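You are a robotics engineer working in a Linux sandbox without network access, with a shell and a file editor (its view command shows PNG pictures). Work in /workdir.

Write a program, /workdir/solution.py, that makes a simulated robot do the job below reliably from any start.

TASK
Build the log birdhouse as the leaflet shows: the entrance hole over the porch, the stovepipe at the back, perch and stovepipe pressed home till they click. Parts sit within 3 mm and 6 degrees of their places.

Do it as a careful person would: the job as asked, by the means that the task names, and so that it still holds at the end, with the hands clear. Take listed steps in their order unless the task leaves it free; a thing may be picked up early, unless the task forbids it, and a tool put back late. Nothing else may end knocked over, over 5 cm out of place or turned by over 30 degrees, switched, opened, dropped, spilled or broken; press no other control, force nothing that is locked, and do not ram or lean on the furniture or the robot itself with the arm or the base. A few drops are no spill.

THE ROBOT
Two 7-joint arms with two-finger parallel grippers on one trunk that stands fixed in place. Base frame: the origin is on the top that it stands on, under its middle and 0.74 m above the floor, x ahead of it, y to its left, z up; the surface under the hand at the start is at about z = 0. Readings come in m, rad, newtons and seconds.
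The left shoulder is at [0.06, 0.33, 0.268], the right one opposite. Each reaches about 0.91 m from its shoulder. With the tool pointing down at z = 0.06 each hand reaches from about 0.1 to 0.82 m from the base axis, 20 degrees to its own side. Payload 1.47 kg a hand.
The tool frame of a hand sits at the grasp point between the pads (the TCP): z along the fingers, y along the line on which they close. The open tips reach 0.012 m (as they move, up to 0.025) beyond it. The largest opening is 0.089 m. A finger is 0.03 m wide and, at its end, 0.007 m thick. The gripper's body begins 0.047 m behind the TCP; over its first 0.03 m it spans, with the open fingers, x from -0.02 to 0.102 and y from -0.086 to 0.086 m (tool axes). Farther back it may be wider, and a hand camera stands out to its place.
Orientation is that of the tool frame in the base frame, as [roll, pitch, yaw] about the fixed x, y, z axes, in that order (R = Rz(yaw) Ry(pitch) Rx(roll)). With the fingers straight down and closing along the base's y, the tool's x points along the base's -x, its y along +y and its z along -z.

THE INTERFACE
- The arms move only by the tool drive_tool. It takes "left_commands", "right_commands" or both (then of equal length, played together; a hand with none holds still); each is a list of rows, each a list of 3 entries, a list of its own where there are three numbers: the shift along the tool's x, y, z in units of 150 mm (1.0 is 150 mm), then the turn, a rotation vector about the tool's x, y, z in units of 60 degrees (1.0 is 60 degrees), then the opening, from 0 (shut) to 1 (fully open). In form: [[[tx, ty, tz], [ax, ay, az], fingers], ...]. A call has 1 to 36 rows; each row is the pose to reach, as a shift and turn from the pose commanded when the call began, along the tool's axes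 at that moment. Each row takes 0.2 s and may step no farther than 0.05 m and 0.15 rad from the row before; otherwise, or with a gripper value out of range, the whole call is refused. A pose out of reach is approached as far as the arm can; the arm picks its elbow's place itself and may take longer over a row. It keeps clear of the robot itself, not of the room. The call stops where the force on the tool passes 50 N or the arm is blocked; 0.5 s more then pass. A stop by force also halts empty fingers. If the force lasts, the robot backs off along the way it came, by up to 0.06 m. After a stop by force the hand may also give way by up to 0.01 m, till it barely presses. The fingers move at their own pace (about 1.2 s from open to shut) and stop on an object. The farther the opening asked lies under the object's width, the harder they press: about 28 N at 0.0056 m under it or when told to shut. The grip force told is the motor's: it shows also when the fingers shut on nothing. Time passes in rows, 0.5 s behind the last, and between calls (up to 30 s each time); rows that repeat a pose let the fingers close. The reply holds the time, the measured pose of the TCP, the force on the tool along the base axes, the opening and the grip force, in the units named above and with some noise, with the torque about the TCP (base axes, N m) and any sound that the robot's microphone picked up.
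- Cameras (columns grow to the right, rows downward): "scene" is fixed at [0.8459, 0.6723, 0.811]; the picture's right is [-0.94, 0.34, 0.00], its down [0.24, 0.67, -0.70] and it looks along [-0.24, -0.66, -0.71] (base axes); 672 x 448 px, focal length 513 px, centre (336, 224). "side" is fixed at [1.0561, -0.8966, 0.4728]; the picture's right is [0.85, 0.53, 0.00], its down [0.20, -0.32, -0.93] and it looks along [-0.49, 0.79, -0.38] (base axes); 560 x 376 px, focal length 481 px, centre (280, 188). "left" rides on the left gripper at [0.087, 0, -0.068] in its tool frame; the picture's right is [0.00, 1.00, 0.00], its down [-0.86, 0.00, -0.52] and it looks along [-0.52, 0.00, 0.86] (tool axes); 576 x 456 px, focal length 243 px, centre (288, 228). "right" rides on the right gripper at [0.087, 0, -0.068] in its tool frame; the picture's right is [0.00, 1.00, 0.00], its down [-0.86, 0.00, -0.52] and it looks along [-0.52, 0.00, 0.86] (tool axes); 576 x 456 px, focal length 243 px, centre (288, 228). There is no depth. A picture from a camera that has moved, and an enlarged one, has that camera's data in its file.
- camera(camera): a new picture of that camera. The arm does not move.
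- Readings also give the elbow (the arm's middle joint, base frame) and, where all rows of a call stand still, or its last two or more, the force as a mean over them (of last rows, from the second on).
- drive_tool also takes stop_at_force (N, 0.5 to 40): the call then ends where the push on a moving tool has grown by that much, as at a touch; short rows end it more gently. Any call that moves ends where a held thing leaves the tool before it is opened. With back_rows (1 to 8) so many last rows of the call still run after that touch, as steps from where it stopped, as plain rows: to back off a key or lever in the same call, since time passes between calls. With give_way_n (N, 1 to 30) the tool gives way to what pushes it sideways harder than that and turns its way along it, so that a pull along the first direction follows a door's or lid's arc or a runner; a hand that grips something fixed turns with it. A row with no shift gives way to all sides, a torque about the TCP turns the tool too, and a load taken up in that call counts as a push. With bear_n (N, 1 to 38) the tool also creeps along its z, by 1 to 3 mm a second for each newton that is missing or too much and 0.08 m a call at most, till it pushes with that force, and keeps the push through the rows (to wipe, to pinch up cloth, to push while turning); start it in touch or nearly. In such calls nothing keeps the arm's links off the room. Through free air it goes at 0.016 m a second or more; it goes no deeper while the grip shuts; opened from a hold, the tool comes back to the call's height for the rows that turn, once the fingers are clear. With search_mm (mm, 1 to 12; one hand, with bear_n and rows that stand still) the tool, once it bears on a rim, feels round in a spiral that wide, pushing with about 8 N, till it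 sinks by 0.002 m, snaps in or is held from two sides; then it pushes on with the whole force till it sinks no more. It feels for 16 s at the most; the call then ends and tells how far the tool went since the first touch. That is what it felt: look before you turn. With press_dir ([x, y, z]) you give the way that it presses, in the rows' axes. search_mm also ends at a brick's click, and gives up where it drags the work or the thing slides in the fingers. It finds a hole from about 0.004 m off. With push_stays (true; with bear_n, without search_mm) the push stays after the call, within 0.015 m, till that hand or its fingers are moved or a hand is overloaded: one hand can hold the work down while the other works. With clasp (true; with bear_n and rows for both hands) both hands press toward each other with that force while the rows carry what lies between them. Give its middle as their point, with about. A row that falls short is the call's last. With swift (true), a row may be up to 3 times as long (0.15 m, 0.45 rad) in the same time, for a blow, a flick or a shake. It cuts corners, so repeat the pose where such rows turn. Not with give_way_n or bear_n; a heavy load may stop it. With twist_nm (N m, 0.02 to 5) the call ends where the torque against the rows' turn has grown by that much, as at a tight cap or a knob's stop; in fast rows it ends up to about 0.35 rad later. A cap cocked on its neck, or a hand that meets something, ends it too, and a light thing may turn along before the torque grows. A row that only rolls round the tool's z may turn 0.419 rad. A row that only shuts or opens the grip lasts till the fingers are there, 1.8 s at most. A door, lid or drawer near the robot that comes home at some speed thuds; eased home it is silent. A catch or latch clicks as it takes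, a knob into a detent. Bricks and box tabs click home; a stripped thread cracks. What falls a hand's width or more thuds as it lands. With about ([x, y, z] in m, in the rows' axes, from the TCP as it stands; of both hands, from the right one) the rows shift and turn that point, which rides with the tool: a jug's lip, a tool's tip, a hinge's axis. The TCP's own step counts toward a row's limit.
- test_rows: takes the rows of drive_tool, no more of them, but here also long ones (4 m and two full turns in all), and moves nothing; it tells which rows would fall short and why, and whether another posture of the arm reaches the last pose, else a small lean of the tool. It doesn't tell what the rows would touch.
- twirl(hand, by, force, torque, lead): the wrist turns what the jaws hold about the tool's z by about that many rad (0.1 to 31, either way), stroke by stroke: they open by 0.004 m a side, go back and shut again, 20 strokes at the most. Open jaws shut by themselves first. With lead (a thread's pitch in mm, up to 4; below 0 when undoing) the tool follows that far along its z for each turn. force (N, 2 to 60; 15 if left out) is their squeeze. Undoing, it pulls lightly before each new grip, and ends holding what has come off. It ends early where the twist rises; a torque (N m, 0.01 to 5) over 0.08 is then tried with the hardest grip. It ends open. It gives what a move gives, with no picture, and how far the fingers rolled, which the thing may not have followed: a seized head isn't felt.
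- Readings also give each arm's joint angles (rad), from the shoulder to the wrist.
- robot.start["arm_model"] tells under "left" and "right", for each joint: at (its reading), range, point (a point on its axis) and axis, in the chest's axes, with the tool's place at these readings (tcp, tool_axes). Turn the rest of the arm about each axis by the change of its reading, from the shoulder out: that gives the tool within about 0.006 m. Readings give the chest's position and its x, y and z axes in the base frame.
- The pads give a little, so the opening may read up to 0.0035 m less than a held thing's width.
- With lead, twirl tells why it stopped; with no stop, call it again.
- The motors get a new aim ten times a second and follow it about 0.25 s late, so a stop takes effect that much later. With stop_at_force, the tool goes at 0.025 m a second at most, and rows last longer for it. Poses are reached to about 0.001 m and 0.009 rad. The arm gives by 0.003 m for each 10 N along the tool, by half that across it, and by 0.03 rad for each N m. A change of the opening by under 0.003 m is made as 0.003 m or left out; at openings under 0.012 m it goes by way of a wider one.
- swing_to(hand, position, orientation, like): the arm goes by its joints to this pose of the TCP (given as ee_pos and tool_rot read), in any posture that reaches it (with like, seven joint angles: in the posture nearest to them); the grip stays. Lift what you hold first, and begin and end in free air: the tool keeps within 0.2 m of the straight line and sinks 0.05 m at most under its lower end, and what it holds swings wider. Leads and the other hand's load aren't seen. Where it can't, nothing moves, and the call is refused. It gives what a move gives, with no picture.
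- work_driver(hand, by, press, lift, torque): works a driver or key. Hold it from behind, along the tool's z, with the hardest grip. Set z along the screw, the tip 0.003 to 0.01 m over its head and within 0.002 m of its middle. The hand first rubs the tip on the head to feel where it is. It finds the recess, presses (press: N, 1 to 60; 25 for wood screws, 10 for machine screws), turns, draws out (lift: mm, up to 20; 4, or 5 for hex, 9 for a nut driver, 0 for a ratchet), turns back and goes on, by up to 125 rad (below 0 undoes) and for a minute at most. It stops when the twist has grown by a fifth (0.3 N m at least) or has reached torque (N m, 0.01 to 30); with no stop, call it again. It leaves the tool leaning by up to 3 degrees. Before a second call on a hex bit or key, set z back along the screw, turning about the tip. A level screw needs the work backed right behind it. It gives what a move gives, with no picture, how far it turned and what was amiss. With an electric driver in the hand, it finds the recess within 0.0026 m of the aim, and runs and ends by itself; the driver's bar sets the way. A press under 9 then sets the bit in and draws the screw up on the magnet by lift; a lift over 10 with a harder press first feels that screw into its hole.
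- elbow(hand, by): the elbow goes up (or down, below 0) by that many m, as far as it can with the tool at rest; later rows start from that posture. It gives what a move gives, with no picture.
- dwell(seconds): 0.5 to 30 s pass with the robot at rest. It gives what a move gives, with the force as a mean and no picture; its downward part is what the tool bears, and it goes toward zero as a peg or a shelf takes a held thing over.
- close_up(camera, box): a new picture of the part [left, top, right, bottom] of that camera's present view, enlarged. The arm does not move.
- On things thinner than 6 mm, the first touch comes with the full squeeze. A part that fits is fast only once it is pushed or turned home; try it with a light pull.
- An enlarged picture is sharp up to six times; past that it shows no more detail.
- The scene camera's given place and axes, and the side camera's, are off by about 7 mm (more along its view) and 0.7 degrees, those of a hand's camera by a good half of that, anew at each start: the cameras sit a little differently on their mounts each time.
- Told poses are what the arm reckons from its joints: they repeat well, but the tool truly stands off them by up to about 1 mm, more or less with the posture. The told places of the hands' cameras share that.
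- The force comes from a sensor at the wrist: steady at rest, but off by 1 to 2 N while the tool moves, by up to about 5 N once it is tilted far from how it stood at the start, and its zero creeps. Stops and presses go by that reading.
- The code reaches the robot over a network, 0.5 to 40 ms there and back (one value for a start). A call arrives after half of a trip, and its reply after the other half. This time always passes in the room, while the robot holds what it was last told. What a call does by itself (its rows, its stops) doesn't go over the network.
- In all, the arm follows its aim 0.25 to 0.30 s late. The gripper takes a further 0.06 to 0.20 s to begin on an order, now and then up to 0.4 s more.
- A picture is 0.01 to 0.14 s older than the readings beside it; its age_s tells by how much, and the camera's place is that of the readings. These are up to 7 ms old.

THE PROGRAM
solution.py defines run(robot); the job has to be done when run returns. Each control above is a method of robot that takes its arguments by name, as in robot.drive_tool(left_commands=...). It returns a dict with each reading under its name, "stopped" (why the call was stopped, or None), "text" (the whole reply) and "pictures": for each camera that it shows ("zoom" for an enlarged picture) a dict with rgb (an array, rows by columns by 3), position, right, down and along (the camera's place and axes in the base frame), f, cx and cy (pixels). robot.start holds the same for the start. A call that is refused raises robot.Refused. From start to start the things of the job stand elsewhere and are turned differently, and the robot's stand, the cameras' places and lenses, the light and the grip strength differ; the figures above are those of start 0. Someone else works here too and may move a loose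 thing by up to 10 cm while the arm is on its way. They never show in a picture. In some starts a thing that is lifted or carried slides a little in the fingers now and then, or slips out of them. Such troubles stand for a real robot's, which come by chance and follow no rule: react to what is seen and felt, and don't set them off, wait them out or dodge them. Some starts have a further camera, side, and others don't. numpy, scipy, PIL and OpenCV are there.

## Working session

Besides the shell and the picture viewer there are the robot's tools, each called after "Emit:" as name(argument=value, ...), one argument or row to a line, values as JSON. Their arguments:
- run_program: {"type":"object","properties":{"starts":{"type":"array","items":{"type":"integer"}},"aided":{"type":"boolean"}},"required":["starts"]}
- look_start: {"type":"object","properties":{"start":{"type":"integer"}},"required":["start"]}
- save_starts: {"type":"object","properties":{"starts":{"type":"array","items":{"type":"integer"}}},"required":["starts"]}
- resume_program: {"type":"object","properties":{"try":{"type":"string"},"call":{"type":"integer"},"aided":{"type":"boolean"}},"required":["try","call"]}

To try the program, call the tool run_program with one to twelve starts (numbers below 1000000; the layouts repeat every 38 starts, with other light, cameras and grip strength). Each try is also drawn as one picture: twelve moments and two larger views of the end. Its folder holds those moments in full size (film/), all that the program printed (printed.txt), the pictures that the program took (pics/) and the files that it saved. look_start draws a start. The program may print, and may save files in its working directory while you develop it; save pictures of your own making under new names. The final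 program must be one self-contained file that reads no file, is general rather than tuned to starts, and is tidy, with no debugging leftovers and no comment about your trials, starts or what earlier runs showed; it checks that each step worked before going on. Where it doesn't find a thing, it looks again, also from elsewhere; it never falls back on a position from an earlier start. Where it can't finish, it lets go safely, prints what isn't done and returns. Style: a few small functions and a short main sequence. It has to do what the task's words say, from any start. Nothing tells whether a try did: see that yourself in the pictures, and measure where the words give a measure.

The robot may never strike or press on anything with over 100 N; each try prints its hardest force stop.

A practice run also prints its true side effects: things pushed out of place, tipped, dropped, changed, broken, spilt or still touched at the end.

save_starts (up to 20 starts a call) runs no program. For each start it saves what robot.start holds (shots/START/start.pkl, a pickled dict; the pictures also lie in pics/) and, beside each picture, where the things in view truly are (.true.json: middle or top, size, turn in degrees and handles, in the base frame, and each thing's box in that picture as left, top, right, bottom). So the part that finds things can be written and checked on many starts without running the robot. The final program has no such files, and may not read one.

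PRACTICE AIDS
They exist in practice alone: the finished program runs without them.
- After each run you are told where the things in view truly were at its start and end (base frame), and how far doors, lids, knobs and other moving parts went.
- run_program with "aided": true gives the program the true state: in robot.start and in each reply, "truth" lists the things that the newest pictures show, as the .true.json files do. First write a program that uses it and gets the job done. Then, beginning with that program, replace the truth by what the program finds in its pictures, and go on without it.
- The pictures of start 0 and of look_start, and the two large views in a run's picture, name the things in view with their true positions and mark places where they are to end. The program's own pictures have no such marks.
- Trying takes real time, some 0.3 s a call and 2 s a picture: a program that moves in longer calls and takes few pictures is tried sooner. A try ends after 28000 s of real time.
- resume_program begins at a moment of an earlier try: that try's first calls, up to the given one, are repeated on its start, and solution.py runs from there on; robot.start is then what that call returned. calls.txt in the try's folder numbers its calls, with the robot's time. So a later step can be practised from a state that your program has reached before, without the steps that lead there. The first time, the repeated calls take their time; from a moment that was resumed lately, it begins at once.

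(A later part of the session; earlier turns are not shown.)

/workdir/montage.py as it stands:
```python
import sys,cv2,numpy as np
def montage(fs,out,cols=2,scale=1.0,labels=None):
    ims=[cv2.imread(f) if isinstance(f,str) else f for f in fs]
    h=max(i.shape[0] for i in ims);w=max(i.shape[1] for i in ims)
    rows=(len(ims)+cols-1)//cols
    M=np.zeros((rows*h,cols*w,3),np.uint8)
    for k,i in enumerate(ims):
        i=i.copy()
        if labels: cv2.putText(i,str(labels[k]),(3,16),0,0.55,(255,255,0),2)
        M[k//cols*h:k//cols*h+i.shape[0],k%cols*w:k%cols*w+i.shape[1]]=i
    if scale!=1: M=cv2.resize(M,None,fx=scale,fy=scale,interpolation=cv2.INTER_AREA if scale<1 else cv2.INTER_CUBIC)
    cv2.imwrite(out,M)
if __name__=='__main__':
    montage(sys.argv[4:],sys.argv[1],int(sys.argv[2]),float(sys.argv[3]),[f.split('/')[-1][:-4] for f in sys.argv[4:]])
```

```bash
cd /workdir && cat src/f_build.py
```

```text
# ---------------------------------------------------------------- choosing the next move

def havens(bench, part, count, shunning=()):
    """For each way round, the roomiest few places on the board to set the part down: pairs of cost and pose."""
    taken = (relief(bench.others(part)) > 0) | (np.abs(bench.floor - bench.base.pose[2, 3] - BOARD) > 1)
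    room = cv2.distanceTransform(np.uint8(~taken), cv2.DIST_L2, 3)
    places, found = level(np.arange(390, 680, 10), np.arange(-420, 421, 10), 0).reshape(-1, 3), []
    for yaw in range(0, 360, 30):
        around = room[cells_of(places[:, None] + carry(turn('z', yaw), part_skin(part.kind, 9)))].min(1)
        cost = (3 * ramp(around, 40, 8) + ramp(places[:, 0], 560, 680) + 1e3 * (around < 8)
                + norm(places[:, :2] - part.pose[:2, 3], axis=1) / 300)
        for spot in shunning:
            cost += 6 * ramp(norm(places[:, :2] - spot[:2, 3], axis=1), 200, 100)
        for _ in range(count):
            best = cost.argmin()
            if cost[best] < 1e3:
                found.append((cost[best], bench.lying(part, *places[best, :2], yaw)))
            cost += 1e3 * (norm(places - places[best], axis=1) < 70)
    return sorted(found, key=lambda haven: haven[0])


def set_downs(kind, places):
    """The poses in which a hand may leave a part at these places; a log may be left rolled."""
    rolls = (0, 30, -30, 55, -55) if kind == 'log' else (0,)
    return [(cost + abs(angle) / 8 + drop / 2, shift(z=drop) @ pose @ turn('x', angle))
            for cost, pose in places for angle in rolls for drop in (0, 4)]


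def detour(bench, part, goals, direct):
    """The best move, if any, to a place from which the part's goal is easier to reach than by the direct move."""
    clutter, places, limit = bench.clutter(part), [], direct.cost - 2.5 if direct else 14
    if not can_grip(bench.arms, part, clutter):
        return None
    for cost, pose in havens(bench, part, 3):
        bound = min([limit] + [total + 2 - cost for total, _ in places])
        onward = cheapest(bench.arms, Part(part.kind, pose), goals, clutter, bound)
        if onward:
            places.append((cost + onward.cost, pose))
    places.sort(key=lambda place: place[0])
    for first in range(0, len(places), 4):
        move = cheapest(bench.arms, part, set_downs(part.kind, places[first:first + 4]), clutter,
                        direct.cost + places[0][0] if direct else 45)
        if move or direct:
            return move
    return None


def neighbours(bench, spot, part):
    """The loose parts near the spot, other than this one, nearest first."""
    distances = {other: norm(carry(other.pose, part_skin(other.kind, 9))[:, :2] - spot[:2, 3], axis=1).min()
                 for other in bench.loose() if other is not part}
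    return sorted((other for other in distances if distances[other] < 110), key=distances.get)


def take_away(bench, parts, shunning):
    """A move, if any, that takes one of the parts, the first if it can, far from the shunned poses."""
    for part in parts:
        places = havens(bench, part, 1, shunning)[:6]
        move = places and cheapest(bench.arms, part, set_downs(part.kind, places), bench.clutter(part))
        if move:
            return move
    return None


def clear_way(bench, part, seat):
    """A move, if any, that takes away a loose part which keeps the hand from this one or from its seat."""
    stuck = not can_grip(bench.arms, part, bench.clutter(part))
    near = neighbours(bench, part.pose if stuck else seat, part)
    if stuck and not can_grip(bench.arms, part, bench.clutter(part, *near)):
        return None
    near.sort(key=lambda other: stuck and not can_grip(bench.arms, part, bench.clutter(part, other)))
    return take_away(bench, near, (part.pose, seat))


def next_move(bench, parts, seat):
    """A move that seats one of the parts, or else one that prepares for that; None if no grasp serves."""
    parts = sorted(parts, key=lambda part: norm(part.pose[:2, 3] - seat[:2, 3]))
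    goals, move = seats(parts[0].kind, seat), None
    if parts[0].overturned:
        return turn_over(bench.arms, parts[0], bench.clutter(parts[0])) or clear_way(bench, parts[0], seat)
    for part in parts:
        move = cheapest(bench.arms, part, goals, bench.clutter(part), move.cost if move else 30) or move
        if move and move.cost < 3.5:
            break
    if move:
        move.seat = seat
    for part in parts:
        if not move or (move.seat is seat and move.part is part and move.cost > 7 + 3 * (part.kind in PLUGS)):
            move = detour(bench, part, goals, move) or move
    for part in parts:
        move = move or clear_way(bench, part, seat)
    return move


# ---------------------------------------------------------------- handling parts

def confirm(bench, move):
    """Makes sure that the part is still where the move was planned for, and corrects for small errors."""
    part, before, view = move.part, move.part.pose, move.arm.picture()
    view.cover(bench.others(part))
    if len(marks(part.shape, part.pose, [view])) >= 30 and bench.refine(part, [view]) < 0.5:
        bench.lose(part)
    distance, angle = apart(move.origin, part.pose)
    if part not in bench.parts or distance > 4 or angle > 8:
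        raise Trouble(f'the {part.kind} is not where it was')
    if part.kind == 'log' and move.grip:
        move.grasp = turn('x', roll(before) - roll(part.pose)) @ move.grasp


def fetch(bench, move):
    """Grips the part and lifts it a little. A sill is widest at the bottom, so the fingertips feel for the board."""
    arm, part = move.arm, move.part
    bench.tried.append(part.pose @ move.grasp)
    bench.travel(arm, part.pose @ move.grasp @ shift(z=-BACK), opening=move.opening)
    for _ in range(2):
        confirm(bench, move)
        tool = part.pose @ move.grasp
        if apart(arm.aim, tool @ shift(z=-BACK))[0] < 1.5:
            break
        arm.slide(tool @ shift(z=-BACK), rest=2)
    deeper, bench.handling = 3 * (part.kind == 'sill'), move
    if arm.feel(tool @ shift(z=-4), 6) > 1 or arm.feel(tool @ shift(z=deeper), 4, 1) > 2 + deeper:
        raise Trouble(f'the fingers met something beside the {part.kind}')
    arm.grip(0)
    check_grip(move)
    arm.move(arm.rows(shift(z=12) @ tool, 4), rest=2)
    measure_grasp(bench, move)


def overhangs(bench, sill):
    """Whether the sill slopes over the board's front edge, where it is hard to grip."""
    lying = bench.lying(sill, *sill.pose[:2, 3], heading(sill.pose))
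    return lying[0, 3] > bench.base.pose[0, 3] + FRONT - 10 and lying[2, 2] < 0.995


def rakings(bench, sill):
    """The path that draws the sill against the board's edge, and then up over it."""
    (x, y), edge = sill.pose[:2, 3], bench.base.pose[0, 3] + FRONT
    return [[shift(x + 21, y, 3), shift(edge + 12, y, 3), shift(edge + 4, y, 12), shift(edge - 14, y, 12)]]


def shoves(bench, part):
    """The straight paths along which the part can be pushed to where a hand could grip it."""
    points, clutter, paths = carry(part.pose, part_skin(part.kind, 2.5)), bench.clutter(part), []
    heap = np.maximum(bench.floor, relief(bench.others(part)))
    for yaw, length in itertools.product(range(0, 360, 90), (40, 70)):
        line = shift(*points.mean(0)) @ turn('z', heading(part.pose) + yaw)
        met = carry(inv(line), points)
        met = met[np.abs(met[:, 1]) < 7]
        start = line @ shift(met[:, 0].max(), 0, met[met[:, 0] > met[:, 0].max() - 3, 2].mean() - 3)
        poses = [line @ shift(-x) @ inv(line) @ part.pose for x in range(10, length + 1, 10)]
        if (poses[-1][0, 3] < 700 and not any(buried(part.kind, pose, heap) for pose in poses)
                and can_grip(bench.arms, Part(part.kind, poses[-1]), clutter)):
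            paths.append([start @ shift(x) for x in np.linspace(8, -length, 4)])
    return paths


def pushers():
    """Costs and poses of a shut hand, reckoned from the corner of its fingertips that leads toward -x."""
    tips, costs, tools = np.concatenate([corners[corners[:, 2] > 15] for corners, _ in pads(0)]), [], []
    for pitch, lean, flip in itertools.product(both(20, 30, 40), both(5, 10, 20), (0, 180)):
        tool = turn('y', lean) @ turn('x', pitch) @ turn('z', flip) @ DOWN
        corners = carry(tool, tips)
        costs.append(abs(pitch) / 30 + abs(lean) / 5)
        tools.append(shift(-corners[:, 0].min(), -corners[:, 1].mean(), -corners[:, 2].min()) @ tool)
    return np.array(costs), np.array(tools)


def push(bench, part, paths):
    """Pushes the part along the handiest of the paths and finds it again. Returns whether any of them served."""
    (own, tools), clutter, choices = pushers(), bench.clutter(part), []
    for path, arm in itertools.product(paths, bench.arms):
        costs = own + np.max([clutter.cost(arm, pose @ tools, 0, 1) for pose in path], 0)
        choices.append((costs.min(), arm, np.array(path) @ tools[costs.argmin()]))
    cost, arm, way = min(choices, key=lambda choice: choice[0], default=(np.inf, None, None))
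    if cost < 30:
        bench.travel(arm, way[0] @ shift(z=-BACK), opening=0)
        arm.slide(way[0] @ shift(z=-BACK), rest=2)
        confirm(bench, Move(0, arm, part, None, None, 0))
        for pose, step in zip(way, (5, 2, 1, 2)):
            if arm.feel(pose, 3.5, step) > 3:
                break
        arm.slide(arm.aim @ shift(z=-BACK))
        bench.lose(part)
        bench.find_missing()
    return cost < 30


def gripping(move):
    return move.arm.opening == 0 and -7 < move.arm.gap - move.grip.width < 2.5


def check_grip(move):
    if not gripping(move):
        raise Trouble(f'the {move.part.kind} is not in the fingers')


SLIPS = [np.zeros(6)] + [np.eye(6)[k] * size * sign for k, size in ((0, 4), (0, 9), (2, 4), (4, 5), (4, 12))
                         for sign in (1, -1)]


def measure_grasp(bench, move):
    """Sees how the part sits in the fingers."""
    check_grip(move)
    arm, shape = move.arm, move.part.shape
    view = arm.picture()
    view.cover([part for part in bench.loose() if part is not move.part])
    pose = view.tool @ inv(move.grasp)
    grasp = inv(move.grip.axes) @ move.grasp
    axes = move.grip.axes @ shift((grasp @ shift(z=18))[0, 3]) @ turn('x', roll(grasp))
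    spread = np.array([3, 0.4, 2, 6 if move.part.kind in ('log', 'sill') else 0.3, 3, 0.3])
    kept = align(shape, pose, [view], spread * (0.3, 1, 0.3, 1, 0.3, 1), (3, 2, 1.5), axes)
    slipped = max((align(shape, pose @ axes @ twist(slip) @ inv(axes), [view], spread, reaches, axes)
                   for slip in SLIPS for reaches in ((12, 8, 5, 3, 2), (5, 3, 2))),
                  key=lambda pose: evidence(shape, pose, [view]))
    move.part.pose = slipped if evidence(shape, slipped, [view]) > evidence(shape, kept, [view]) + 7 else kept
    seen = marks(shape, move.part.pose, [view])
    if len(seen) > 40 and seen.mean() < 0.4:
        raise Trouble(f'the {move.part.kind} sits oddly in the fingers')
    move.grasp = inv(move.part.pose) @ view.tool


def hold_over(bench, move, height):
    """Brings the part to this height over its goal, checking how it sits in the fingers."""
    arm, pose, width = move.arm, shift(z=height) @ move.goal, move.grip.width
    if norm(arm.aim[:2, 3] - (pose @ move.grasp)[:2, 3]) > 15 or apart(arm.aim, pose @ move.grasp)[1] > 5:
        bench.travel(arm, pose @ move.grasp, move)
    else:
        arm.slide(pose @ move.grasp, rest=2)
    for _ in range(4):
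        measure_grasp(bench, move)
        lowest = shift(z=6) @ move.goal @ move.grasp
        if np.isinf(bench.clutter(move.part).cost(arm, lowest[None], width, width + 2)[0]):
            raise Trouble(f'the {move.part.kind} has slipped too far in the fingers')
        distance, angle = apart(move.part.pose, pose)
        arm.slide(pose @ move.grasp, rest=2)
        if distance < 2.5 and angle < 2:
            break


def lower(move):
    """Lowers the part till it rests. Returns how high over its goal that is."""
    tool = move.goal @ move.grasp
    if move.arm.feel(shift(z=7) @ tool, 8) < 2:
        move.arm.feel(shift(z=-2.5) @ tool, 4, 1)
    return clearance(move)


def clearance(move):
    return move.arm.tool[2, 3] - (move.goal @ move.grasp)[2, 3]


def let_go(bench, move):
    arm, bench.handling = move.arm, None
    arm.grip(max(arm.gap, move.grip.width) + 6)
    arm.drive(arm.rows(arm.aim @ shift(z=-BACK)) + [arm.aim @ shift(z=-BACK)] * 2)


def set_down(bench, move):
    """Sets the part down on the board, or the roof on the gables."""
    hold_over(bench, move, 20)
    if lower(move) > 6:
        raise Trouble(f'the {move.part.kind} met something on its way down')
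    let_go(bench, move)
    move.part.pose = move.goal


def aim_at_board(bench, move, places):
    """Makes the handiest of these places, or of a few roomy ones, the goal for a part that is already held."""
    places = places + set_downs(move.part.kind, havens(bench, move.part, 2))
    tools = np.array([pose @ move.grasp for _, pose in places])
    costs = bench.clutter(move.part).cost(move.arm, tools, move.grip.width, move.grip.width + 6)
    move.goal = places[np.argmin(costs + [cost for cost, _ in places])][1]


def pass_on(bench, giving):
    """Passes the part to the other hand. Returns that hand's move, which ends on the board."""
    taking, taker = giving.sequel, giving.sequel.arm
    hold_over(bench, giving, 0)
    tool, bench.working = giving.goal @ taking.grasp, taker
    bench.travel(taker, tool @ shift(z=-2 * BACK), opening=taking.opening)
    taker.slide(tool @ shift(z=-2 * BACK))
    taker.slide(tool @ shift(z=-BACK), rest=2)
    if taker.feel(tool, 5) < 1.5:
        taker.grip(0)
    leaving, staying = (giving, taking) if gripping(taking) else (taking, giving)
    let_go(bench, leaving)
    leaving.arm.slide(leaving.arm.aim @ shift(z=-BACK))
    bench.working, bench.handling = leaving.arm, staying
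    bench.park()
    bench.working = staying.arm
    measure_grasp(bench, taking)
    aim_at_board(bench, taking, [])
    return taking


# Where to feel for a hole or a pin: mostly along the camera's line of sight, in which it measures worst.
PROBES = sorted(itertools.product(both(1.6, 3.2, 4.8), both(1.5)), key=lambda probe: np.abs(probe) @ (1, 2.5))


def bed_in(bench, move):
    """Lowers a part down the pins, and jiggles it till the notches mesh. Returns whether they do."""
    lower(move)
    force = 5.5 + move.arm.force[2].clip(-3, 3)
    for radius, yaw in ((1.5, 0), (2.2, 0), (3, 0), (2.4, 0.8), (2.4, -0.8)):
        if clearance(move) > 1.3:
            move.arm.jiggle(move.goal @ shift(z=clearance(move)) @ turn('z', yaw) @ move.grasp, radius, force)
    if clearance(move) > 2.1:
        measure_grasp(bench, move)
    return clearance(move) < 2.1


def thread(bench, move):
    """Lowers a sill, log or gable over its two pins."""
    mouth = bench.base.pose[2, 3] + 81 + (0 if move.part.kind == 'sill' else 10.5) - move.goal[2, 3]
    for probe in PROBES[:9]:
        hold_over(bench, move, mouth + 7)
        move.arm.slide(move.goal @ shift(*probe, mouth + 5) @ move.grasp)
        if move.arm.feel(move.goal @ shift(*probe, mouth - 8) @ move.grasp, 3.5, 1.5) < 4:
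            break
    else:
        raise Trouble(f'the {move.part.kind} did not go over the pins')
    move.goal = move.goal @ shift(*probe)
    if not any(bed_in(bench, move) for _ in range(3)):
        raise Trouble(f'the {move.part.kind} did not go all the way down')
    let_go(bench, move)


def plug(bench, move):
    """Starts the perch in its hole, or the stovepipe on its peg."""
    move.arm.clicked, slack = False, move.goal[2, 3] - move.seat[2, 3]
    sight = turn('z', heading(move.goal @ move.grasp @ UPRIGHT))
    for probe in PROBES:
        hold_over(bench, move, 14)
        tool = shift(*sight[:2, :2] @ probe) @ move.goal @ move.grasp
        move.arm.slide(shift(z=13 - slack) @ tool, rest=1)
        if move.arm.feel(tool, 6, 1) + slack < 4.5:
            return let_go(bench, move)
    raise Trouble(f'the {move.part.kind} did not find its place')


def press_home(bench, part):
    """Feels with the fingertips whether the perch or the stovepipe stands, and presses on it till it clicks."""
    arm, top = bench.working, carry(part.pose, part_skin(part.kind, 9))[:, 2].max() + fingertip(0)
    tools = np.array([shift(*part.pose[:2, 3], top) @ turn('z', yaw) @ DOWN for yaw in range(0, 360, 30)])
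    tool = tools[bench.clutter(part).cost(arm, tools, 2, 4).argmin()]
    bench.travel(arm, shift(z=20) @ tool, opening=0)
    arm.slide(shift(z=12) @ tool, rest=2)
    standing = arm.feel(shift(z=-4) @ tool, 4, 1) > 0
    for force in (10, 15, 20, 26, 32, 38):
        if standing and not arm.clicked:
            arm.press(force)
    arm.slide(shift(z=BACK) @ tool, rest=2)
    if not standing:
        bench.lose(part)
        raise Trouble(f'the {part.kind} is not in its place')
    if not arm.clicked:
        raise Trouble(f'the {part.kind} did not click')


def back_out(bench):
    """Ends a move that went wrong. A part that is still in the fingers is set down on the board.

    One that slipped out right over its seat may well have fallen into it, and is returned to be checked.
    """
    move = bench.handling
    if not move:
        return None
    part, held = move.part, gripping(move)
    if held:
        aim_at_board(bench, move, [(4, move.origin)])
        bench.travel(move.arm, shift(z=20) @ move.goal @ move.grasp, move)
        lower(move)
    part.pose = move.arm.aim @ inv(move.grasp)
    if not held and move.seat is not None and norm(part.pose[:2, 3] - move.seat[:2, 3]) < 8:
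        part.pose, part.placed = move.seat, True
    elif not (held and clearance(move) < 2):
        bench.lose(part)
    let_go(bench, move)
    return part if part.placed else None


# ---------------------------------------------------------------- the job

def candidates(bench, name):
    """The loose parts that may go in next. Gables are told apart by the hole, the roof's ends by the peg."""
    kind = name.split()[-1]
    parts = [part for part in bench.loose() if part.kind == kind]
    overturned = [part for part in parts if part.overturned]
    if name == 'entrance gable' and not overturned:
        changes = [entrance(gable, bench.side_views(gable)) for gable in parts]
        parts = [gable for gable, change in zip(parts, changes) if change == max(changes) > 0.15]
    if kind == 'roof' and parts:
        parts[0].pose = fit('roof', parts[0].pose, bench.side_views(parts[0]))
    return overturned or [part for part in parts if bench.raised(part)] or parts


def uncover(bench, kind, parts, seat):
    """Pushes a part that can't be gripped into the open, or else takes away what may hide or prop it."""
    if any(push(bench, part, shoves(bench, part)) for part in parts):
        return
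    for part in (parts or [part for part in bench.lost if part.kind == kind])[:1]:
        move = take_away(bench, neighbours(bench, part.pose, part), (part.pose, seat))
        if move:
            fetch(bench, move)
            set_down(bench, move)
    if parts:
        bench.lose(parts[0])


def advance(bench, name, seat):
    """Makes one move toward putting the named part in. Returns the part once it is in."""
    kind = name.split()[-1]
    spare = kind == 'log' and any(part.kind == kind for part in bench.loose())
    if not bench.searched or (kind in bench.missing() and not spare):
        bench.find_missing()
    for _ in range(2 * (kind == 'sill')):
        for sill in [part for part in bench.loose() if part.kind == kind and overhangs(bench, part)]:
            push(bench, sill, rakings(bench, sill))
    parts = candidates(bench, name)
    move = parts and next_move(bench, parts, seat)
    if not move:
        uncover(bench, kind, parts, seat)
        raise Trouble(f'the fingers cannot get at the {name}' if parts else f'the {name} was not found')
    fetch(bench, move)
    if move.seat is None:
        return set_down(bench, pass_on(bench, move) if move.sequel else move)
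    {'roof': set_down, 'perch': plug, 'stovepipe': plug}.get(kind, thread)(bench, move)
    move.part.pose, move.part.placed = seat, True
    return move.part


def check_seat(bench, part):
    """Looks whether the part is in its place, first from where the hand is."""
    views = [bench.working.picture()]
    for bearing in (None, 0, 90):
        if bearing is not None:
            views.append(bench.look(part.pose[:3, 3] + (0, 0, 25), 230, [bearing + k for k in (20, -20, 160, 200)], 58))
        views = [view for view in views if view]
        for view in views:
            view.cover(bench.others(part))
        pose = align(part.shape, part.pose, views, (1.5, 1.5, 1.5, 1.5, 1.5, 1.5))
        distance, angle = apart(pose, part.pose)
        if support(part.shape, pose, views) > 0.6 and distance < 3 and angle < 5:
            part.pose = pose if part.kind == 'roof' else part.pose
            return
    part.pose, part.placed = pose, False
    if support(part.shape, pose, views) < 0.6:
        bench.lose(part)
    raise Trouble(f'the {part.kind} is not in its place')


def install(bench, name, seat):
    """Puts the named part in, in as many moves and attempts as it takes."""
    part, troubles = None, Counter()
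    for _ in range(24):
        try:
            part = back_out(bench) or part
            part = part if part and part.placed else advance(bench, name, bench.bed(name).pose @ seat)
            if part:
                return (press_home if part.kind in PLUGS else check_seat)(bench, part)
        except (Trouble, bench.refusal) as trouble:
            print(f'{name}: {trouble}')
            troubles[str(trouble)] += 1
            if troubles[str(trouble)] > 5:
                break
    raise Trouble(f'the {name} could not be put in')


def withdraw(bench):
    """Sets down what a hand still holds, and takes the hands clear."""
    for step in (back_out, Bench.park):
        try:
            step(bench)
        except (Trouble, bench.refusal) as trouble:
            print(trouble)


def run(robot):
    bench, steps = Bench(robot), list(STEPS)
    try:
        get_to_know(bench)
        while steps:
            install(bench, *steps[0])
            steps.pop(0)
    except (Trouble, robot.Refused) as trouble:
        print(f'Stopped: {trouble}. Not put in: {", ".join(name for name, _ in steps)}.')
    withdraw(bench)
```

```bash
cd /workdir && sed -n '/^ 67[5-9]/,/^ 70[6-9]/p' runs/051_start23/log.txt | cut -c1-220 | head -70; cat dv.py; tail -20 runs/051_start23/printed.txt
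```

```text
 675 1012s  seat [ 0.2  0.7 -0.9 -0.   0.3  0.1] sup 0.94
 675 1012s STEP stovepipe
 675 1012s FETCH stovepipe left w16 cost 7.5 at [613.2 288.6  15.5] to [410.8 -50.9 189.7] tilt 48/35 G [19.8  0.  20.5] open 26 real 1690
 679 1020s  refine stovepipe sup 0.77 [-2.3  0.7  0.   0.1  0.  -0.4] z 15.2 roll 0
 681 1022s  refine stovepipe sup 0.82 [-1.  -0.1  0.1 -0.2  0.  -0.2] z 15.2 roll 0
 682 1024s  feel (6,) short 0.0 [-0.7  0.5 -0. ] F [ 1.7 -0.5  1.4]
 683 1026s  feel (4, 1) short 0.0 [-0.8  0.2 -0.4] F [ 1.7 -0.7  1.4]
 686 1028s  inhand None gap 16.0 sup 0.44 slip [ 0.3  0.1  0.3 -0.  -0.2  0. ] vs goal [-161.2  142.7  365.5 -129.3   10.9 -113. ]
 686 1028s  fetched None gap 16.0 q3 -0.72
 691 1034s   bed [-0.6 -0.2] 247 0.83
 691 1034s  inhand None gap 16.0 sup 0.47 slip [ 0.2  0.1 -0.1  0.   0.1  0. ] vs goal [23.2  0.3 -0.9  0.2 -0.1 -0. ]
 693 1036s   bed [-0.5 -0.5] 260 0.82
 693 1036s  inhand None gap 16.0 sup 0.49 slip [ 0.2  0.1 -0.   0.   0.1  0. ] vs goal [14.3  0.2 -0.8  0.2  0.   0. ]
 696 1041s  feel (6, 1) short 0.0 [0.9 0.4 3.6] F [ 1.5 -1.   5.4]
 703 1054s  feel (4, 1) short 0.0 [-0.1 -0.1  0.4] F [ 0.7 -0.6  0.6]
 704 1055s LOSE stovepipe [410.8 -50.9 185.7]
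 704 1055s PRINT stovepipe: the stovepipe is not in its place
 805 1193s FOUND; missing ['stovepipe'] []
 805 1193s PRINT stovepipe: the stovepipe was not found
 904 1320s FOUND; missing ['stovepipe'] []
 904 1320s PRINT stovepipe: the stovepipe was not found
1004 1454s FOUND; missing ['stovepipe'] []
1004 1454s PRINT stovepipe: the stovepipe was not found
1102 1588s FOUND; missing ['stovepipe'] []
1102 1588s PRINT stovepipe: the stovepipe was not found
1200 1721s FOUND; missing ['stovepipe'] []
1200 1721s PRINT stovepipe: the stovepipe was not found
1299 1851s FOUND; missing ['stovepipe'] []
1299 1851s PRINT stovepipe: the stovepipe was not found
1299 1851s PRINT Stopped: the stovepipe could not be put in. Not put in: stovepipe.
1301 1857s PRINT END real 2686 leant 0
import pickle,glob,time,json,sys
from montage import montage
exec(open('/workdir/sol.py').read())
np.set_printoptions(precision=2,suppress=True,linewidth=170)
def data(i):
    f=sorted(glob.glob(f'/workdir/runs/*_start{i}/views.pkl'))[0]
    yb,out=pickle.load(open(f,'rb'))
    class Rb: start=pickle.load(open(f'/workdir/shots/{i}/start.pkl','rb'))
    arms={n:Arm(Rb,n) for n in('left','right')};V={}
    for n,tag,gap,pic,tool in out:
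        arms[n].gap=gap;v=View(pic,arms[n]);v.read=tool;V.setdefault((n,tag),[]).append(v)
    return yb,arms,V
def truth(i):
    d=json.load(open(f'/workdir/shots/{i}/pics/000_scene.true.json'));return d['things'] if isinstance(d,dict) else d
def bgr(v): return v.rgb[...,::-1].astype(np.uint8).copy()
def draw(v,items,crop=None,im=None):
    im=bgr(v) if im is None else im
    P=[a[2] for sh,T in items for a in outline(v,sh,T)]
    if not P: return im if not crop else cv2.resize(im,(crop,crop))
    P=np.concatenate(P)
    if crop:
        c=(P.max(0)+P.min(0))/2;k=min(6,crop/((P.max(0)-P.min(0)).max()+30))
        im=cv2.warpAffine(im,np.array([[k,0,crop/2-k*c[0]],[0,k,crop/2-k*c[1]]]),(crop,crop),flags=cv2.INTER_CUBIC);P=(P-c)*k+crop/2
    for p in P: cv2.circle(im,tuple(np.round(p*16).astype(int).tolist()),10,(255,255,0),-1,cv2.LINE_AA,4)
    return im
STARTS=(0,2,3,4,7,8,9,11,15,16,18)
def calibrated(i):
    yb,arms,V=data(i);base=None
    for n,a in arms.items():
        a.board_colour=board_colour(V[n,'survey'])
        B=align(SHAPES['base'],shift(465,yb,20),V[n,'calib'][:1],(6,6,.1,.1,.1,3),(8,6,4,3,2))
        def scene(p): return [(v,v.tool@a.lens@twist(p[:6]),SHAPES['base'],B@twist(p[6:])) for v in V[n,'calibz']]
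        p=settle(scene,[4,4,5,.6,.6,.6,5,5,.1,.1,.1,2],(24,16,10,6,4,3,2,2))
        a.lens=a.lens@twist(p[:6]);B=B@twist(p[6:])
        if base is None: base=B
        a.offset=base[:3,3]-B[:3,3]
    for vs in V.values():
        for v in vs: v.cover([])
    return base,arms,V
def tpose(t):
    return np.array(t['centre'])*1000,t['yaw'],t['tilt']
def load_state(f,i):
    s=pickle.load(open(f,'rb'))
    class Rb: start=pickle.load(open(f'/workdir/shots/{i%38}/start.pkl','rb'));Refused=KeyError
    b=Bench(Rb);b.fixed=[Part(k,p) for k,p in s['fixed']];b.base=b.fixed[0];b.floor=ground(b.base)
    for k,p,pl in s['parts']:
        q=Part(k,p);q.placed=pl;b.parts.append(q)
    for a in b.arms:
        a.leaflet_top=carry(b.fixed[1].pose,b.fixed[1].shape[0][0][2:4]);a.lens,a.offset,a.board_colour=s['arms'][a.name][:3]
    return b

def run_views(run,b):
    """call number -> View, for the pictures up to the last state file"""
    s=pickle.load(open(sorted(glob.glob(run+'/state*.pkl'))[-1],'rb'));out={};A={a.name:a for a in b.arms}
    for f in glob.glob(run+'/pics/*_left.json')+glob.glob(run+'/pics/*_right.json'):
        d=json.load(open(f));n=f.split('_')[-1][:-5];d['rgb']=np.zeros((456,576,3),np.uint8)
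        t=View(d,A[n]).told
        for c,nm,told,gap in s['views']:
            if nm==n and c not in out and np.abs(told-t).max()<1e-3:
                d['rgb']=cv2.imread(f[:-5]+'.png')[...,::-1];A[n].gap=gap;out[c]=View(d,A[n]);break
    return out
def pic_view(run,b,call,gap=25):
    """the View taken at this call (numbered as in log.txt of a whole run)"""
    cs=[int(l.split()[0]) for l in open(run+'/calls.txt') if l.split()[-1] in('camera','close_up')]
    fs=sorted((f for f in glob.glob(run+'/pics/*.json') if not f.split('/')[-1].startswith('000')),key=lambda f:int(f.split('/')[-1].split('_')[0]))
    f=fs[len(fs)-len(cs)+cs.index(call)];d=json.load(open(f));d['rgb']=cv2.imread(f[:-5]+'.png')[...,::-1]
    a=b.arms[f.endswith('right.json')];a.gap=gap;return View(d,a)
def last_state(run): return load_state(sorted(glob.glob(run+'/state*'))[-1],int(run.split('start')[-1]))
def load_case(f):
    s=pickle.load(open(f,'rb'));b=load_state(f,int(f.split('start')[-1].split('/')[0]));A={a.name:a for a in b.arms};V=[]
    b.lost=[Part(k,p) for k,p in s['lost']]
    for n,told,gap,focus,centre,png in s['shots']:
        v=View.__new__(View);v.told,v.arm,v.gap,v.focus,v.centre=told,A[n],gap,focus,centre
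        v.rgb=cv2.imdecode(png,1).astype(np.float32);v.size=np.array(v.rgb.shape[1::-1]);v.cover([]);V.append(v)
    return b,V,s
def centre(p):
    s=part_skin(p.kind,9);return carry(p.pose,((s.max(0)+s.min(0))/2)[None])[0]
def crop_at(v,P,items=(),k=2.2,n=360):
    c=v.project(np.array([P],float))[0];M=np.array([[k,0,n/2-k*c[0]],[0,k,n/2-k*c[1]]])
    im=cv2.warpAffine(bgr(v),M,(n,n),flags=cv2.INTER_CUBIC)
    for (sh,T),col in zip(items,[(255,255,0),(255,0,255),(0,255,0),(0,0,255)]):
        for a in outline(v,sh,T):
            for p in a[2]: cv2.circle(im,tuple(np.round(((p-c)*k+n/2)*16).astype(int).tolist()),10,col,-1,cv2.LINE_AA,4)
    return im
def sheet(ims,w,f='v/a.png'):
    ims=list(ims)
    while len(ims)%w: ims.append(ims[0]*0)
    cv2.imwrite('/workdir/'+f,np.vstack([np.hstack(ims[i:i+w]) for i in range(0,len(ims),w)]))
log: the log is not where it was
log: the log is not where it was
log: the log is not where it was
log: the log is not where it was
log: the log is not where it was
stovepipe: the stovepipe is not in its place
stovepipe: the stovepipe was not found
stovepipe: the stovepipe was not found
stovepipe: the stovepipe was not found
stovepipe: the stovepipe was not found
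stovepipe: the stovepipe was not found
stovepipe: the stovepipe was not found
Stopped: the stovepipe could not be put in. Not put in: stovepipe.
END real 2686 leant 0
```

```bash
cd /workdir && cat src/a_geom.py src/c_arm.py
```

```text
"""Builds the log birdhouse with two arms, guided by the cameras on their hands.

Lengths are in mm and angles in degrees (joint angles in rad); poses are 4 x 4 matrices.
"""
import functools
import itertools
from collections import Counter

import cv2
import numpy as np
from numpy.linalg import inv, norm
from scipy.ndimage import maximum_filter1d
from scipy.optimize import linprog
from scipy.spatial import ConvexHull
from scipy.spatial.transform import Rotation


class Trouble(Exception):
    """A step did not go as it should have."""


# ---------------------------------------------------------------- poses

def frame(position=(0, 0, 0), rotation=np.eye(3)):
    pose = np.eye(4)
    pose[:3, :3], pose[:3, 3] = rotation, position
    return pose


def shift(x=0, y=0, z=0):
    return frame((x, y, z))


def twist(six):
    """The pose made of three shifts and a rotation vector."""
    return frame(six[:3], Rotation.from_rotvec(six[3:], degrees=True).as_matrix())


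def untwist(pose):
    return np.r_[pose[:3, 3], Rotation.from_matrix(pose[:3, :3]).as_rotvec(degrees=True)]


def turn(axis, angle):
    return twist(np.eye(6)[3 + 'xyz'.index(axis)] * angle)


def carry(pose, points):
    """The points in the outer frame; the pose may be a stack of poses."""
    return points @ np.swapaxes(pose[..., :3, :3], -1, -2) + pose[..., None, :3, 3]


def heading(pose):
    return np.degrees(np.arctan2(pose[1, 0], pose[0, 0]))


def apart(first, second):
    """Distance and angle between two poses."""
    step = untwist(inv(first) @ second)
    return norm(step[:3]), norm(step[3:])


def between(stops, count):
    """The poses on straight lines through the stops, in so many steps from each to the next."""
    return np.array([start @ twist(untwist(inv(start) @ end) * k / count)
                     for start, end in zip(stops, stops[1:]) for k in range(count)] + [stops[-1]])


def ramp(value, low, high):
    return np.clip((value - low) / (high - low), 0, 1)


def both(*sizes):
    return (0,) + tuple(size * sign for size in sizes for sign in (1, -1))


DOWN = turn('x', 180)


# ---------------------------------------------------------------- shapes
# A shape is a list of convex solids, each given by its corners and its colour.

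CIRCLE = np.linspace(0, 2 * np.pi, 36, endpoint=False)


def lathe(*profile):
    """A solid round the x axis, from pairs of x and radius."""
    return np.array([(x, r * np.cos(a), r * np.sin(a)) for x, r in profile for a in CIRCLE])


def post(x, y, *profile):
    """A solid round an upright axis, from pairs of z and radius."""
    return lathe(*profile)[:, [1, 2, 0]] + (x, y, 0)


def box(xs, ys, zs):
    return np.array(list(itertools.product(xs, ys, zs)), float)


def bar(xs, section):
    """A solid along x, from the y and z of its section's corners."""
    return np.array([(x, y, z) for x in xs for y, z in section], float)


def billet(xs, low, high):
    """A length of round log, sawn flat at two heights."""
    z = np.clip(11 * np.sin(CIRCLE), low, high)
    return bar(xs, np.c_[np.sign(np.cos(CIRCLE)) * np.sqrt(121 - z * z), z])


def notched(colour, low, mouths):
    floor = max(low, -5.25)
    return ([(billet((-70, 70), floor, 5.25), colour)]
            + [(billet(xs, low, 10.5), colour) for xs in ((-70, -59.7), (-36.3, 36.3), (59.7, 70))]
            + [(post(x, 0, (z, 3.7)), 'hole') for x in (-PIN, PIN) for z in mouths])


def fingertip(gap):
    """How far the fingertips reach beyond the TCP."""
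    return np.sqrt(55 ** 2 - (gap / 2 - 9) ** 2) - 30.1


def pads(gap):
    tip = fingertip(gap)
    arc = [(11 + 4 * np.sin(a), tip - 4 + 4 * np.cos(a)) for a in CIRCLE[:10:3]] + [(15, tip - 39)]
    return [(np.array([(s * x, side * y, z) for x, z in arc for s in (-1, 1) for y in (gap / 2, gap / 2 + 6.5)]),
             'black') for side in (-1, 1)]


def hand(gap):
    tip, y = fingertip(gap), gap / 2
    knuckle = (52 + 0.41 * gap, -36 - 0.35 * gap)
    finger = [bar((-11, 11), [(y + 2, tip - 10), (y + 13, tip - 10), (y + 32, tip - 58), (y + 2, tip - 58)]),
              bar((-15, 15), [(y + 1, tip - 39), (y + 17, tip - 39), (27, -60), (12, -60)]),
              bar((-8, 8), [(y + 20, tip - 50), knuckle, (50, -85), (y + 20, -60)])]
    body = [np.r_[box((-20, 28), (-50, 50), [-47]), box((-38, 38), (-48, 48), [-150])],
            box((-45, 45), (-45, 45), (-290, -150)), box((-57, -30), (-20, 20), (-122, -84)),
            np.r_[box((76, 106), (-12, 12), (-96, -64)), box([38], (-6, 6), (-126, -112))]]
    return pads(gap) + [(solid, 'black') for solid in finger + [f * (1, -1, 1) for f in finger] + body]


PIN, PORCH, PEG, RIDGE = 48, 100, -55, 89
BACK = 40
SHAPES = {
    'base': [(post(PORCH, 0, (0, 4.1)), 'hole')]
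            + [(post(x, y, (0, 2.7), (78, 2.7), (81, 1.8)), 'bark') for x in (-PIN, PIN) for y in (-PIN, PIN)],
    'leaflet': [(bar((0, -1.5), [(-210, 0), (210, 0), (-210, 297), (210, 297)]) @ turn('y', 28)[:3, :3], 'paper')],
    'sill': notched('pale', 0, (5.25, -0.01)),
    'log': notched('bark', -10.5, (5.25,)),
    'gable': [(billet((-70, 70), -10.5, 9.8), 'bark'),
              (bar((-5.05, 5.05), [(-70, 9.6), (0, 67.2), (70, 9.6)])[:, [1, 0, 2]], 'plank'),
              (box((-0.05, 0.05), (-3.5, 3.5), (67.1, 67.2)), 'tip')],
    'roof': [(bar((-78, 78), [(s * 83.2, 3.4), (s * 79.8, -0.7), (0, 69.6), (0, 76.5)]), 'green') for s in (-1, 1)]
            + [(bar((-81.8, 81.8), [(s * y, z) for s in (-1, 1) for y, z in ((8, 68.5), (8, 86), (5, RIDGE))]), 'bark'),
               (post(PEG, 0, (RIDGE, 3.2), (RIDGE + 8, 2.6)), 'tip')],
    'perch': [(lathe((-9.7, 3), (-7.3, 4), (0, 4)), 'bark'), (lathe((0, 7.9), (6, 7.1)), 'bark'),
              (lathe((0, 7.1), (62, 7.1)), 'bark'), (lathe((61.5, 7.5), (65, 11), (69.3, 11), (70.8, 8.7)), 'bark')],
    'stovepipe': [(lathe((0, 8), (9, 8)), 'steel'), (lathe((9, 7.5), (27.6, 7.5)), 'steel'),
                  (lathe((27.6, 11.6), (28.7, 11.6), (36.2, 0.4)), 'steel')],
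}
BOARD, FRONT = -11, 239.5
JIG = ([box((-99.5, FRONT), (-450, 450), [BOARD]), box((-83, 133), (-88, 88), [0]), post(170.5, 189, (0, 11))]
       + [post(x, y, (81, 5)) for x in (-PIN, PIN) for y in (-PIN, PIN)])
# The other ways in which a part may lie, reckoned from how it stands.
ROLLED = {'log': [turn('x', angle) for angle in (30, 60, 90, -60, -30)], 'sill': [shift(z=10.5) @ turn('x', 180)],
          'gable': [turn('z', yaw) @ turn('x', angle) for yaw in (0, 180) for angle in (20, 40, 60, 80, 95)]}


def skin(solids, spacing):
    """Points spread over the surfaces of convex solids."""
    points = []
    for corners in solids:
        for a, b, c in corners[ConvexHull(corners).simplices]:
            a, b, c = min((a, b, c), (b, c, a), (c, a, b), key=lambda ends: norm(ends[1] - ends[2]))
            u, v = np.meshgrid(*(np.linspace(0, 1, int(norm(side) / spacing) + 2) for side in (b - a, c - b)))
            points.append(a + u.reshape(-1, 1) * (b - a + v.reshape(-1, 1) * (c - b)))
    points = np.concatenate(points)
    return points[np.unique(np.rint(points / (0.8 * spacing)), axis=0, return_index=True)[1]].astype(np.float32)


@functools.cache
def part_skin(kind, spacing):
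    return skin([corners for corners, colour in SHAPES[kind] if colour != 'hole'], spacing)


@functools.cache
def hand_skin(shut, opening):
    """The room that a hand needs to open and to draw back."""
    swept = [np.r_[a, b, b - (0, 0, BACK)] for (a, _), (b, _) in zip(hand(shut), hand(opening))]
    tips = [np.r_[a, b] for (a, _), (b, _) in zip(pads(shut), pads(opening))]
    return np.concatenate(tips + [skin(swept[:4] + swept[5:6], 4), skin(swept[4:5] + swept[6:], 9)]).astype(np.float32)


class Part:
    def __init__(self, kind, pose):
        self.kind, self.pose, self.shape = kind, pose, SHAPES[kind]
        self.placed = False

    @property
    def overturned(self):
        return self.kind in ('sill', 'gable') and self.pose[2, 2] < 0.5


# ---------------------------------------------------------------- maps of heights

CORNER, CELLS = np.array([60, -760]), (860, 1520)


def cells_of(points):
    return tuple(np.clip(points[..., k] - (CORNER[k] - 0.5), 0, CELLS[k] - 1).astype(np.int32) for k in (0, 1))


def widen(grid, radius):
    return cv2.dilate(grid, cv2.getStructuringElement(cv2.MORPH_ELLIPSE * (radius < 10), (2 * radius + 1,) * 2))


def relief(parts):
    """A map, in cells of 1 mm, of how high the parts reach."""
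    grid = np.zeros(CELLS, np.float32)
    for points in (carry(part.pose, part_skin(part.kind, 1.5)) for part in parts):
        np.maximum.at(grid, cells_of(points), points[:, 2].astype(np.float32))
    return grid


def ground(base):
    grid = np.zeros(CELLS, np.float32)
    for corners in (carry(base.pose, corners) for corners in JIG):
        rim = cv2.convexHull(np.rint(corners[:, :2] - CORNER)[:, ::-1].astype(np.int32))
        cv2.fillConvexPoly(grid, rim, corners[:, 2].mean())
    return grid


def buried(kind, pose, heap):
    """Whether a part in this pose would cut through the things on a map."""
    core = carry(pose, part_skin(kind, 2.5) * (1, 0.1, 1))
    return (heap[cells_of(core)] > core[:, 2] + 5).mean() > 0.03


# ---------------------------------------------------------------- the arms

class Arm:
    def __init__(self, robot, name):
        self.robot, self.name, self.side = robot, name, 1 if name == 'left' else -1
        model, chest = robot.start['arm_model'][name], np.multiply(robot.start['chest position'], 1000)
        self.rest, self.axes = np.array(model['at']), np.array(model['axis'])
        self.axes /= norm(self.axes, axis=1)[:, None]
        self.pivots = np.multiply(model['point'], 1000) + chest
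        self.rest_tool = frame(np.multiply(model['tcp'], 1000) + chest, np.transpose(model['tool_axes']))
        self.limits = np.transpose(model['range'])
        self.lens, self.offset, self.board_colour = LENS, np.zeros(3), None
        self.leaflet_top = np.array([(140, -275, 262), (140, 275, 262)])
        self.parking = shift(380, self.side * 440, 270) @ turn('z', self.side * 90) @ DOWN
        self.clicked, self.skew = False, np.zeros(3)
        self.read(robot.start)
        self.aim, self.opening = self.tool, self.gap

    def shift_by(self, offset):
        """Corrects where the arm reckons that it is."""
        self.offset, self.aim, self.tool = self.offset + offset, shift(*offset) @ self.aim, shift(*offset) @ self.tool

    def read(self, reply):
        def reading(key):
            return np.array(reply[f'{self.name}_{key}'])
        rotation = Rotation.from_euler('xyz', reading('tool_rot')).as_matrix()
        self.tool = frame(reading('ee_pos') * 1000 + self.offset + self.skew, rotation)
        self.joints, self.gap, self.force = reading('joint angles'), reading('finger_gap') * 1000, reading('force')
        self.reply, self.clicked = reply, self.clicked or 'snap' in str(reply.get('heard'))

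    def chain(self, joints):
        """For rows of joint angles: the tool's pose, and the place and direction of each joint's axis."""
        pose, pivots, axes = np.tile(np.eye(4), (len(joints), 1, 1)), [], []
        for angles, pivot, axis in zip((joints - self.rest).T, self.pivots, self.axes):
            pivots.append(carry(pose, pivot[None])[:, 0])
            axes.append(pose[:, :3, :3] @ axis)
            step = np.tile(np.eye(4), (len(joints), 1, 1))
            step[:, :3, :3] = Rotation.from_rotvec(angles[:, None] * axis).as_matrix()
            step[:, :3, 3] = pivot - step[:, :3, :3] @ pivot
            pose = pose @ step
        return pose @ self.rest_tool, np.stack(pivots, 1), np.stack(axes, 1)

    def solve(self, poses, joints):
        """Joint angles for the poses, found from these on with the upper arm's roll kept, and whether they serve."""
        for _ in range(14):
            tool, pivots, axes = self.chain(joints)
            error = np.c_[(poses[:, :3, 3] - tool[:, :3, 3]) / 300,
                          Rotation.from_matrix(poses[:, :3, :3] @ tool[:, :3, :3].transpose(0, 2, 1)).as_rotvec()]
            rates = np.concatenate([np.cross(axes, tool[:, None, :3, 3] - pivots) / 300, axes], 2)
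            rates[:, 2] = 0
            step = np.linalg.solve(rates @ rates.transpose(0, 2, 1) + 0.002 * np.eye(7), rates @ error[..., None])
            joints = joints + step[..., 0].clip(-0.5, 0.5)
        return joints, norm(error, axis=1) < 0.01

    def postures(self, poses):
        """Elbow-up joint angles for each pose, and how strained they are (infinitely, where it is out of reach).

        To the arm's own side, the upper arm rolls so that the shoulder's housing stays turned away from the leaflet.
        """
        wrist = carry(poses, np.array([[0, 0, -247]]))[:, 0] - self.pivots[1]
        inward = -self.side * np.arctan2(wrist[:, 1], wrist[:, 0])
        joints = np.tile([0, 0.2, 0, 1.7, 0, 1.25, 0], (len(poses), 1))
        joints[:, 2] = np.clip(inward - 0.5, -0.9, 0)
        joints[:, 0] = inward - joints[:, 2]
        left_over = poses[:, :3, :3].transpose(0, 2, 1) @ self.chain(joints)[0][:, :3, :3]
        joints[:, 6] = -np.arctan2(left_over[:, 1, 0] - left_over[:, 0, 1], left_over[:, 0, 0] + left_over[:, 1, 1])
        joints[:, 6] *= np.sign(self.axes[6] @ self.rest_tool[:3, 2])
        joints, fine = self.solve(poses, joints)
        joints[:, 6] = (joints[:, 6] + np.pi) % (2 * np.pi) - np.pi
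        _, pivots, axes = self.chain(joints)
        room, height = self.room(axes), pivots[:, 4, 2]
        fine &= ((joints > self.limits[0] + 0.15) & (joints < self.limits[1] - 0.15)).all(1) & (room > 0.97)
        fine &= (joints[:, 3] > 0.65) & (joints[:, 5] > 0.3) & (np.abs(joints[:, 4]) < 2.2)
        fine &= (self.side * poses[:, 1, 3] > -170) & (height > 150)
        strain = (ramp(joints[:, 1], 0.7, 1.2) + ramp(joints[:, 5], 0.7, 0.3) + 0.1 * np.abs(joints[:, 6])
                  + ramp(height, 200, 150) + np.interp(joints[:, 3], (0.65, 0.8, 0.9, 1), (10, 3, 0.7, 0))
                  + np.interp(room, (0.97, 1.05, 1.12, 1.3), (24, 10, 1, 0)))
        return joints, np.where(fine, strain, np.inf)

    def room(self, axes):
        """How far the leaflet's top edge is from the upper arm, in units of the arm's own half thickness."""
        edge = np.linspace(*self.leaflet_top, 40) - self.pivots[1]
        upward = axes[:, 2] * np.sign(axes[:, 2, 2:])
        beside, along, below = (axis @ edge.T for axis in (axes[:, 1], upward, np.cross(axes[:, 1], upward)))
        return np.cbrt(np.abs(beside / np.interp(along, (100, 230), (135, 60))) ** 3
                       + (np.hypot(below, along.clip(None, 0)) / np.interp(along, (60, 85), (68, 76))) ** 3).min(1)

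    def drive(self, poses, opening=None, **options):
        """Plays the poses as rows. Returns whether the robot stopped before their end."""
        self.opening = self.opening if opening is None else opening
        fingers = float(np.clip((self.opening - 0.5) / 88.5, 0, 1))
        for first in range(0, len(poses), 20):
            steps = [untwist(inv(self.aim) @ pose) for pose in poses[first:first + 20]]
            rows = [[(step[:3] / 150).tolist(), (step[3:] / 60).tolist(), fingers] for step in steps]
            self.read(self.robot.drive_tool(**{self.name + '_commands': rows}, **options))
            self.aim = poses[first:first + 20][-1]
            if self.reply['stopped'] or 'out of reach' in self.reply['text']:
                self.aim = self.tool
                return True
        return False

    def rows(self, goal, step=45):
        """Poses on the straight line to the goal."""
        distance, angle = apart(self.aim, goal)
        return list(between([self.aim, goal], int(max(distance / step, angle / 7.5)) + 1)[1:])

    def move(self, poses, opening=None, rest=0):
        """Goes through free air, then rests for some rows."""
        if self.drive(poses + poses[-1:] * rest, opening):
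            raise Trouble(f'the {self.name} arm was stopped ({self.reply["stopped"] or "out of reach"})')

    def slide(self, goal, opening=None, rest=0):
        self.move(self.rows(goal), opening, rest)

    def feel(self, goal, force=5, step=15):
        """Goes toward the goal till it touches something. Returns how far short of the goal that was."""
        stopped = self.drive(self.rows(goal, step), stop_at_force=force)
        if 'left the tool' in str(self.reply['stopped']):
            raise Trouble('the part slipped out of the fingers')
        return stopped * norm(goal[:3, 3] - self.tool[:3, 3])

    def press(self, force):
        """Bears down on what the hand touches, giving way sideways so that the push stays straight."""
        self.drive([self.aim] * 5, bear_n=force, press_dir=(-self.aim[2, :3]).tolist(), give_way_n=1)
        self.aim = self.tool

    def jiggle(self, middle, radius, force):
        """Bears down while circling round a pose."""
        circle = [shift(radius * np.cos(angle), radius * np.sin(angle)) @ middle for angle in CIRCLE[::3]]
        self.drive(circle + [middle] * 2, bear_n=force, press_dir=(-self.aim[2, :3]).tolist())
        self.aim = shift(z=self.tool[2, 3] - self.aim[2, 3]) @ self.aim

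    def grip(self, opening):
        self.drive([self.aim], opening)

    def route(self, goal, points, skyline, stride):
        """Poses by which to swing to the goal, lifted so that the points clear the skyline, and their joint angles.

        A swing may also go straight from stop to stop, so that way has to be clear too and not to stretch the elbow.
        """
        end = self.postures(goal[None])[0][0]
        fewest = int(max(norm(goal[:2, 3] - self.aim[:2, 3]) / 330, np.abs(end - self.joints)[:6].max() / 1.5)) + 1
        joints = np.linspace(self.joints, end, 16 * fewest + 1)
        poses, steps = self.chain(joints)[0], np.arange(len(joints))
        poses[0], poses[-1] = self.aim, goal
        stops = poses[::stride]
        swept = carry(np.stack([poses, between(stops, stride)]), points)
        lacking = (skyline[cells_of(swept)] - swept[..., 2]).max((0, 2))
        needed = np.interp(steps, steps[::stride], stops[:, 2, 3]) + lacking
        stops[:, 2, 3] = np.maximum(stops[:, 2, 3], maximum_filter1d(needed, 2 * stride + 1)[::stride])
        joints, reached = self.solve(between(stops, stride), joints)
        least = np.clip(np.interp(steps, steps[::stride], joints[::stride, 3]) - 0.1, 0.5, 1)
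        return (stops, joints[::stride]) if reached[1:].all() and (joints[1:, 3] > least[1:]).all() else None

    def swing(self, goal, like):
        """Goes to the goal by the joints, into a posture like the given one. Returns whether there was a way."""
        try:
            self.read(self.robot.swing_to(hand=self.name, like=like.tolist(),
                                          position=((goal[:3, 3] - self.offset - self.skew) / 1000).tolist(),
                                          orientation=Rotation.from_matrix(goal[:3, :3]).as_euler('xyz').tolist()))
        except self.robot.Refused:
            return False
        self.aim = self.tool if self.reply['stopped'] else goal
        if self.reply['stopped']:
            raise Trouble(f'the {self.name} arm was stopped ({self.reply["stopped"]})')
        return True

    def cross(self, goal, points, skyline):
        """Swings over the skyline to the goal or to right above it, in shorter swings where long ones won't do."""
        for stride in (16, 8, 4, 2):
            route = self.route(goal, points, skyline, stride)
            if route:
                stops, joints = route
                if stops[0, 2, 3] > self.aim[2, 3] + 1:
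                    self.slide(stops[0])
                if all(self.swing(stop, like) for stop, like in zip(stops[1:], joints[1:])):
                    return
        raise Trouble(f'the {self.name} arm cannot reach that far')

    def picture(self):
        view = View(self.robot.camera(camera=self.name)['pictures'][self.name], self)
        self.skew = self.skew + view.tool[:3, 3] - self.tool[:3, 3]
        self.aim = self.tool = view.tool
        return view

    def close_up(self, view, points):
        """An enlarged picture of the part of the view that holds the points."""
        places = view.project(points)
        half = view.size * np.clip(((np.ptp(places, axis=0) + 30) / view.size).max(), 0.25, 1) / 2
        middle = np.clip((places.min(0) + places.max(0)) / 2, half, view.size - half)
        corners = np.r_[middle - half, middle + half].astype(int).tolist()
        return View(self.robot.close_up(camera=self.name, box=corners)['pictures']['zoom'], self)


def viewpoint(target, distance, azimuth, elevation):
    """The tool's pose that puts its camera at this distance and bearing from the target."""
    sight = shift(*target) @ turn('z', azimuth) @ turn('y', 90 - elevation) @ DOWN
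    return sight @ shift(z=-distance) @ turn('y', 22) @ shift(*-LENS[:3, 3])
```

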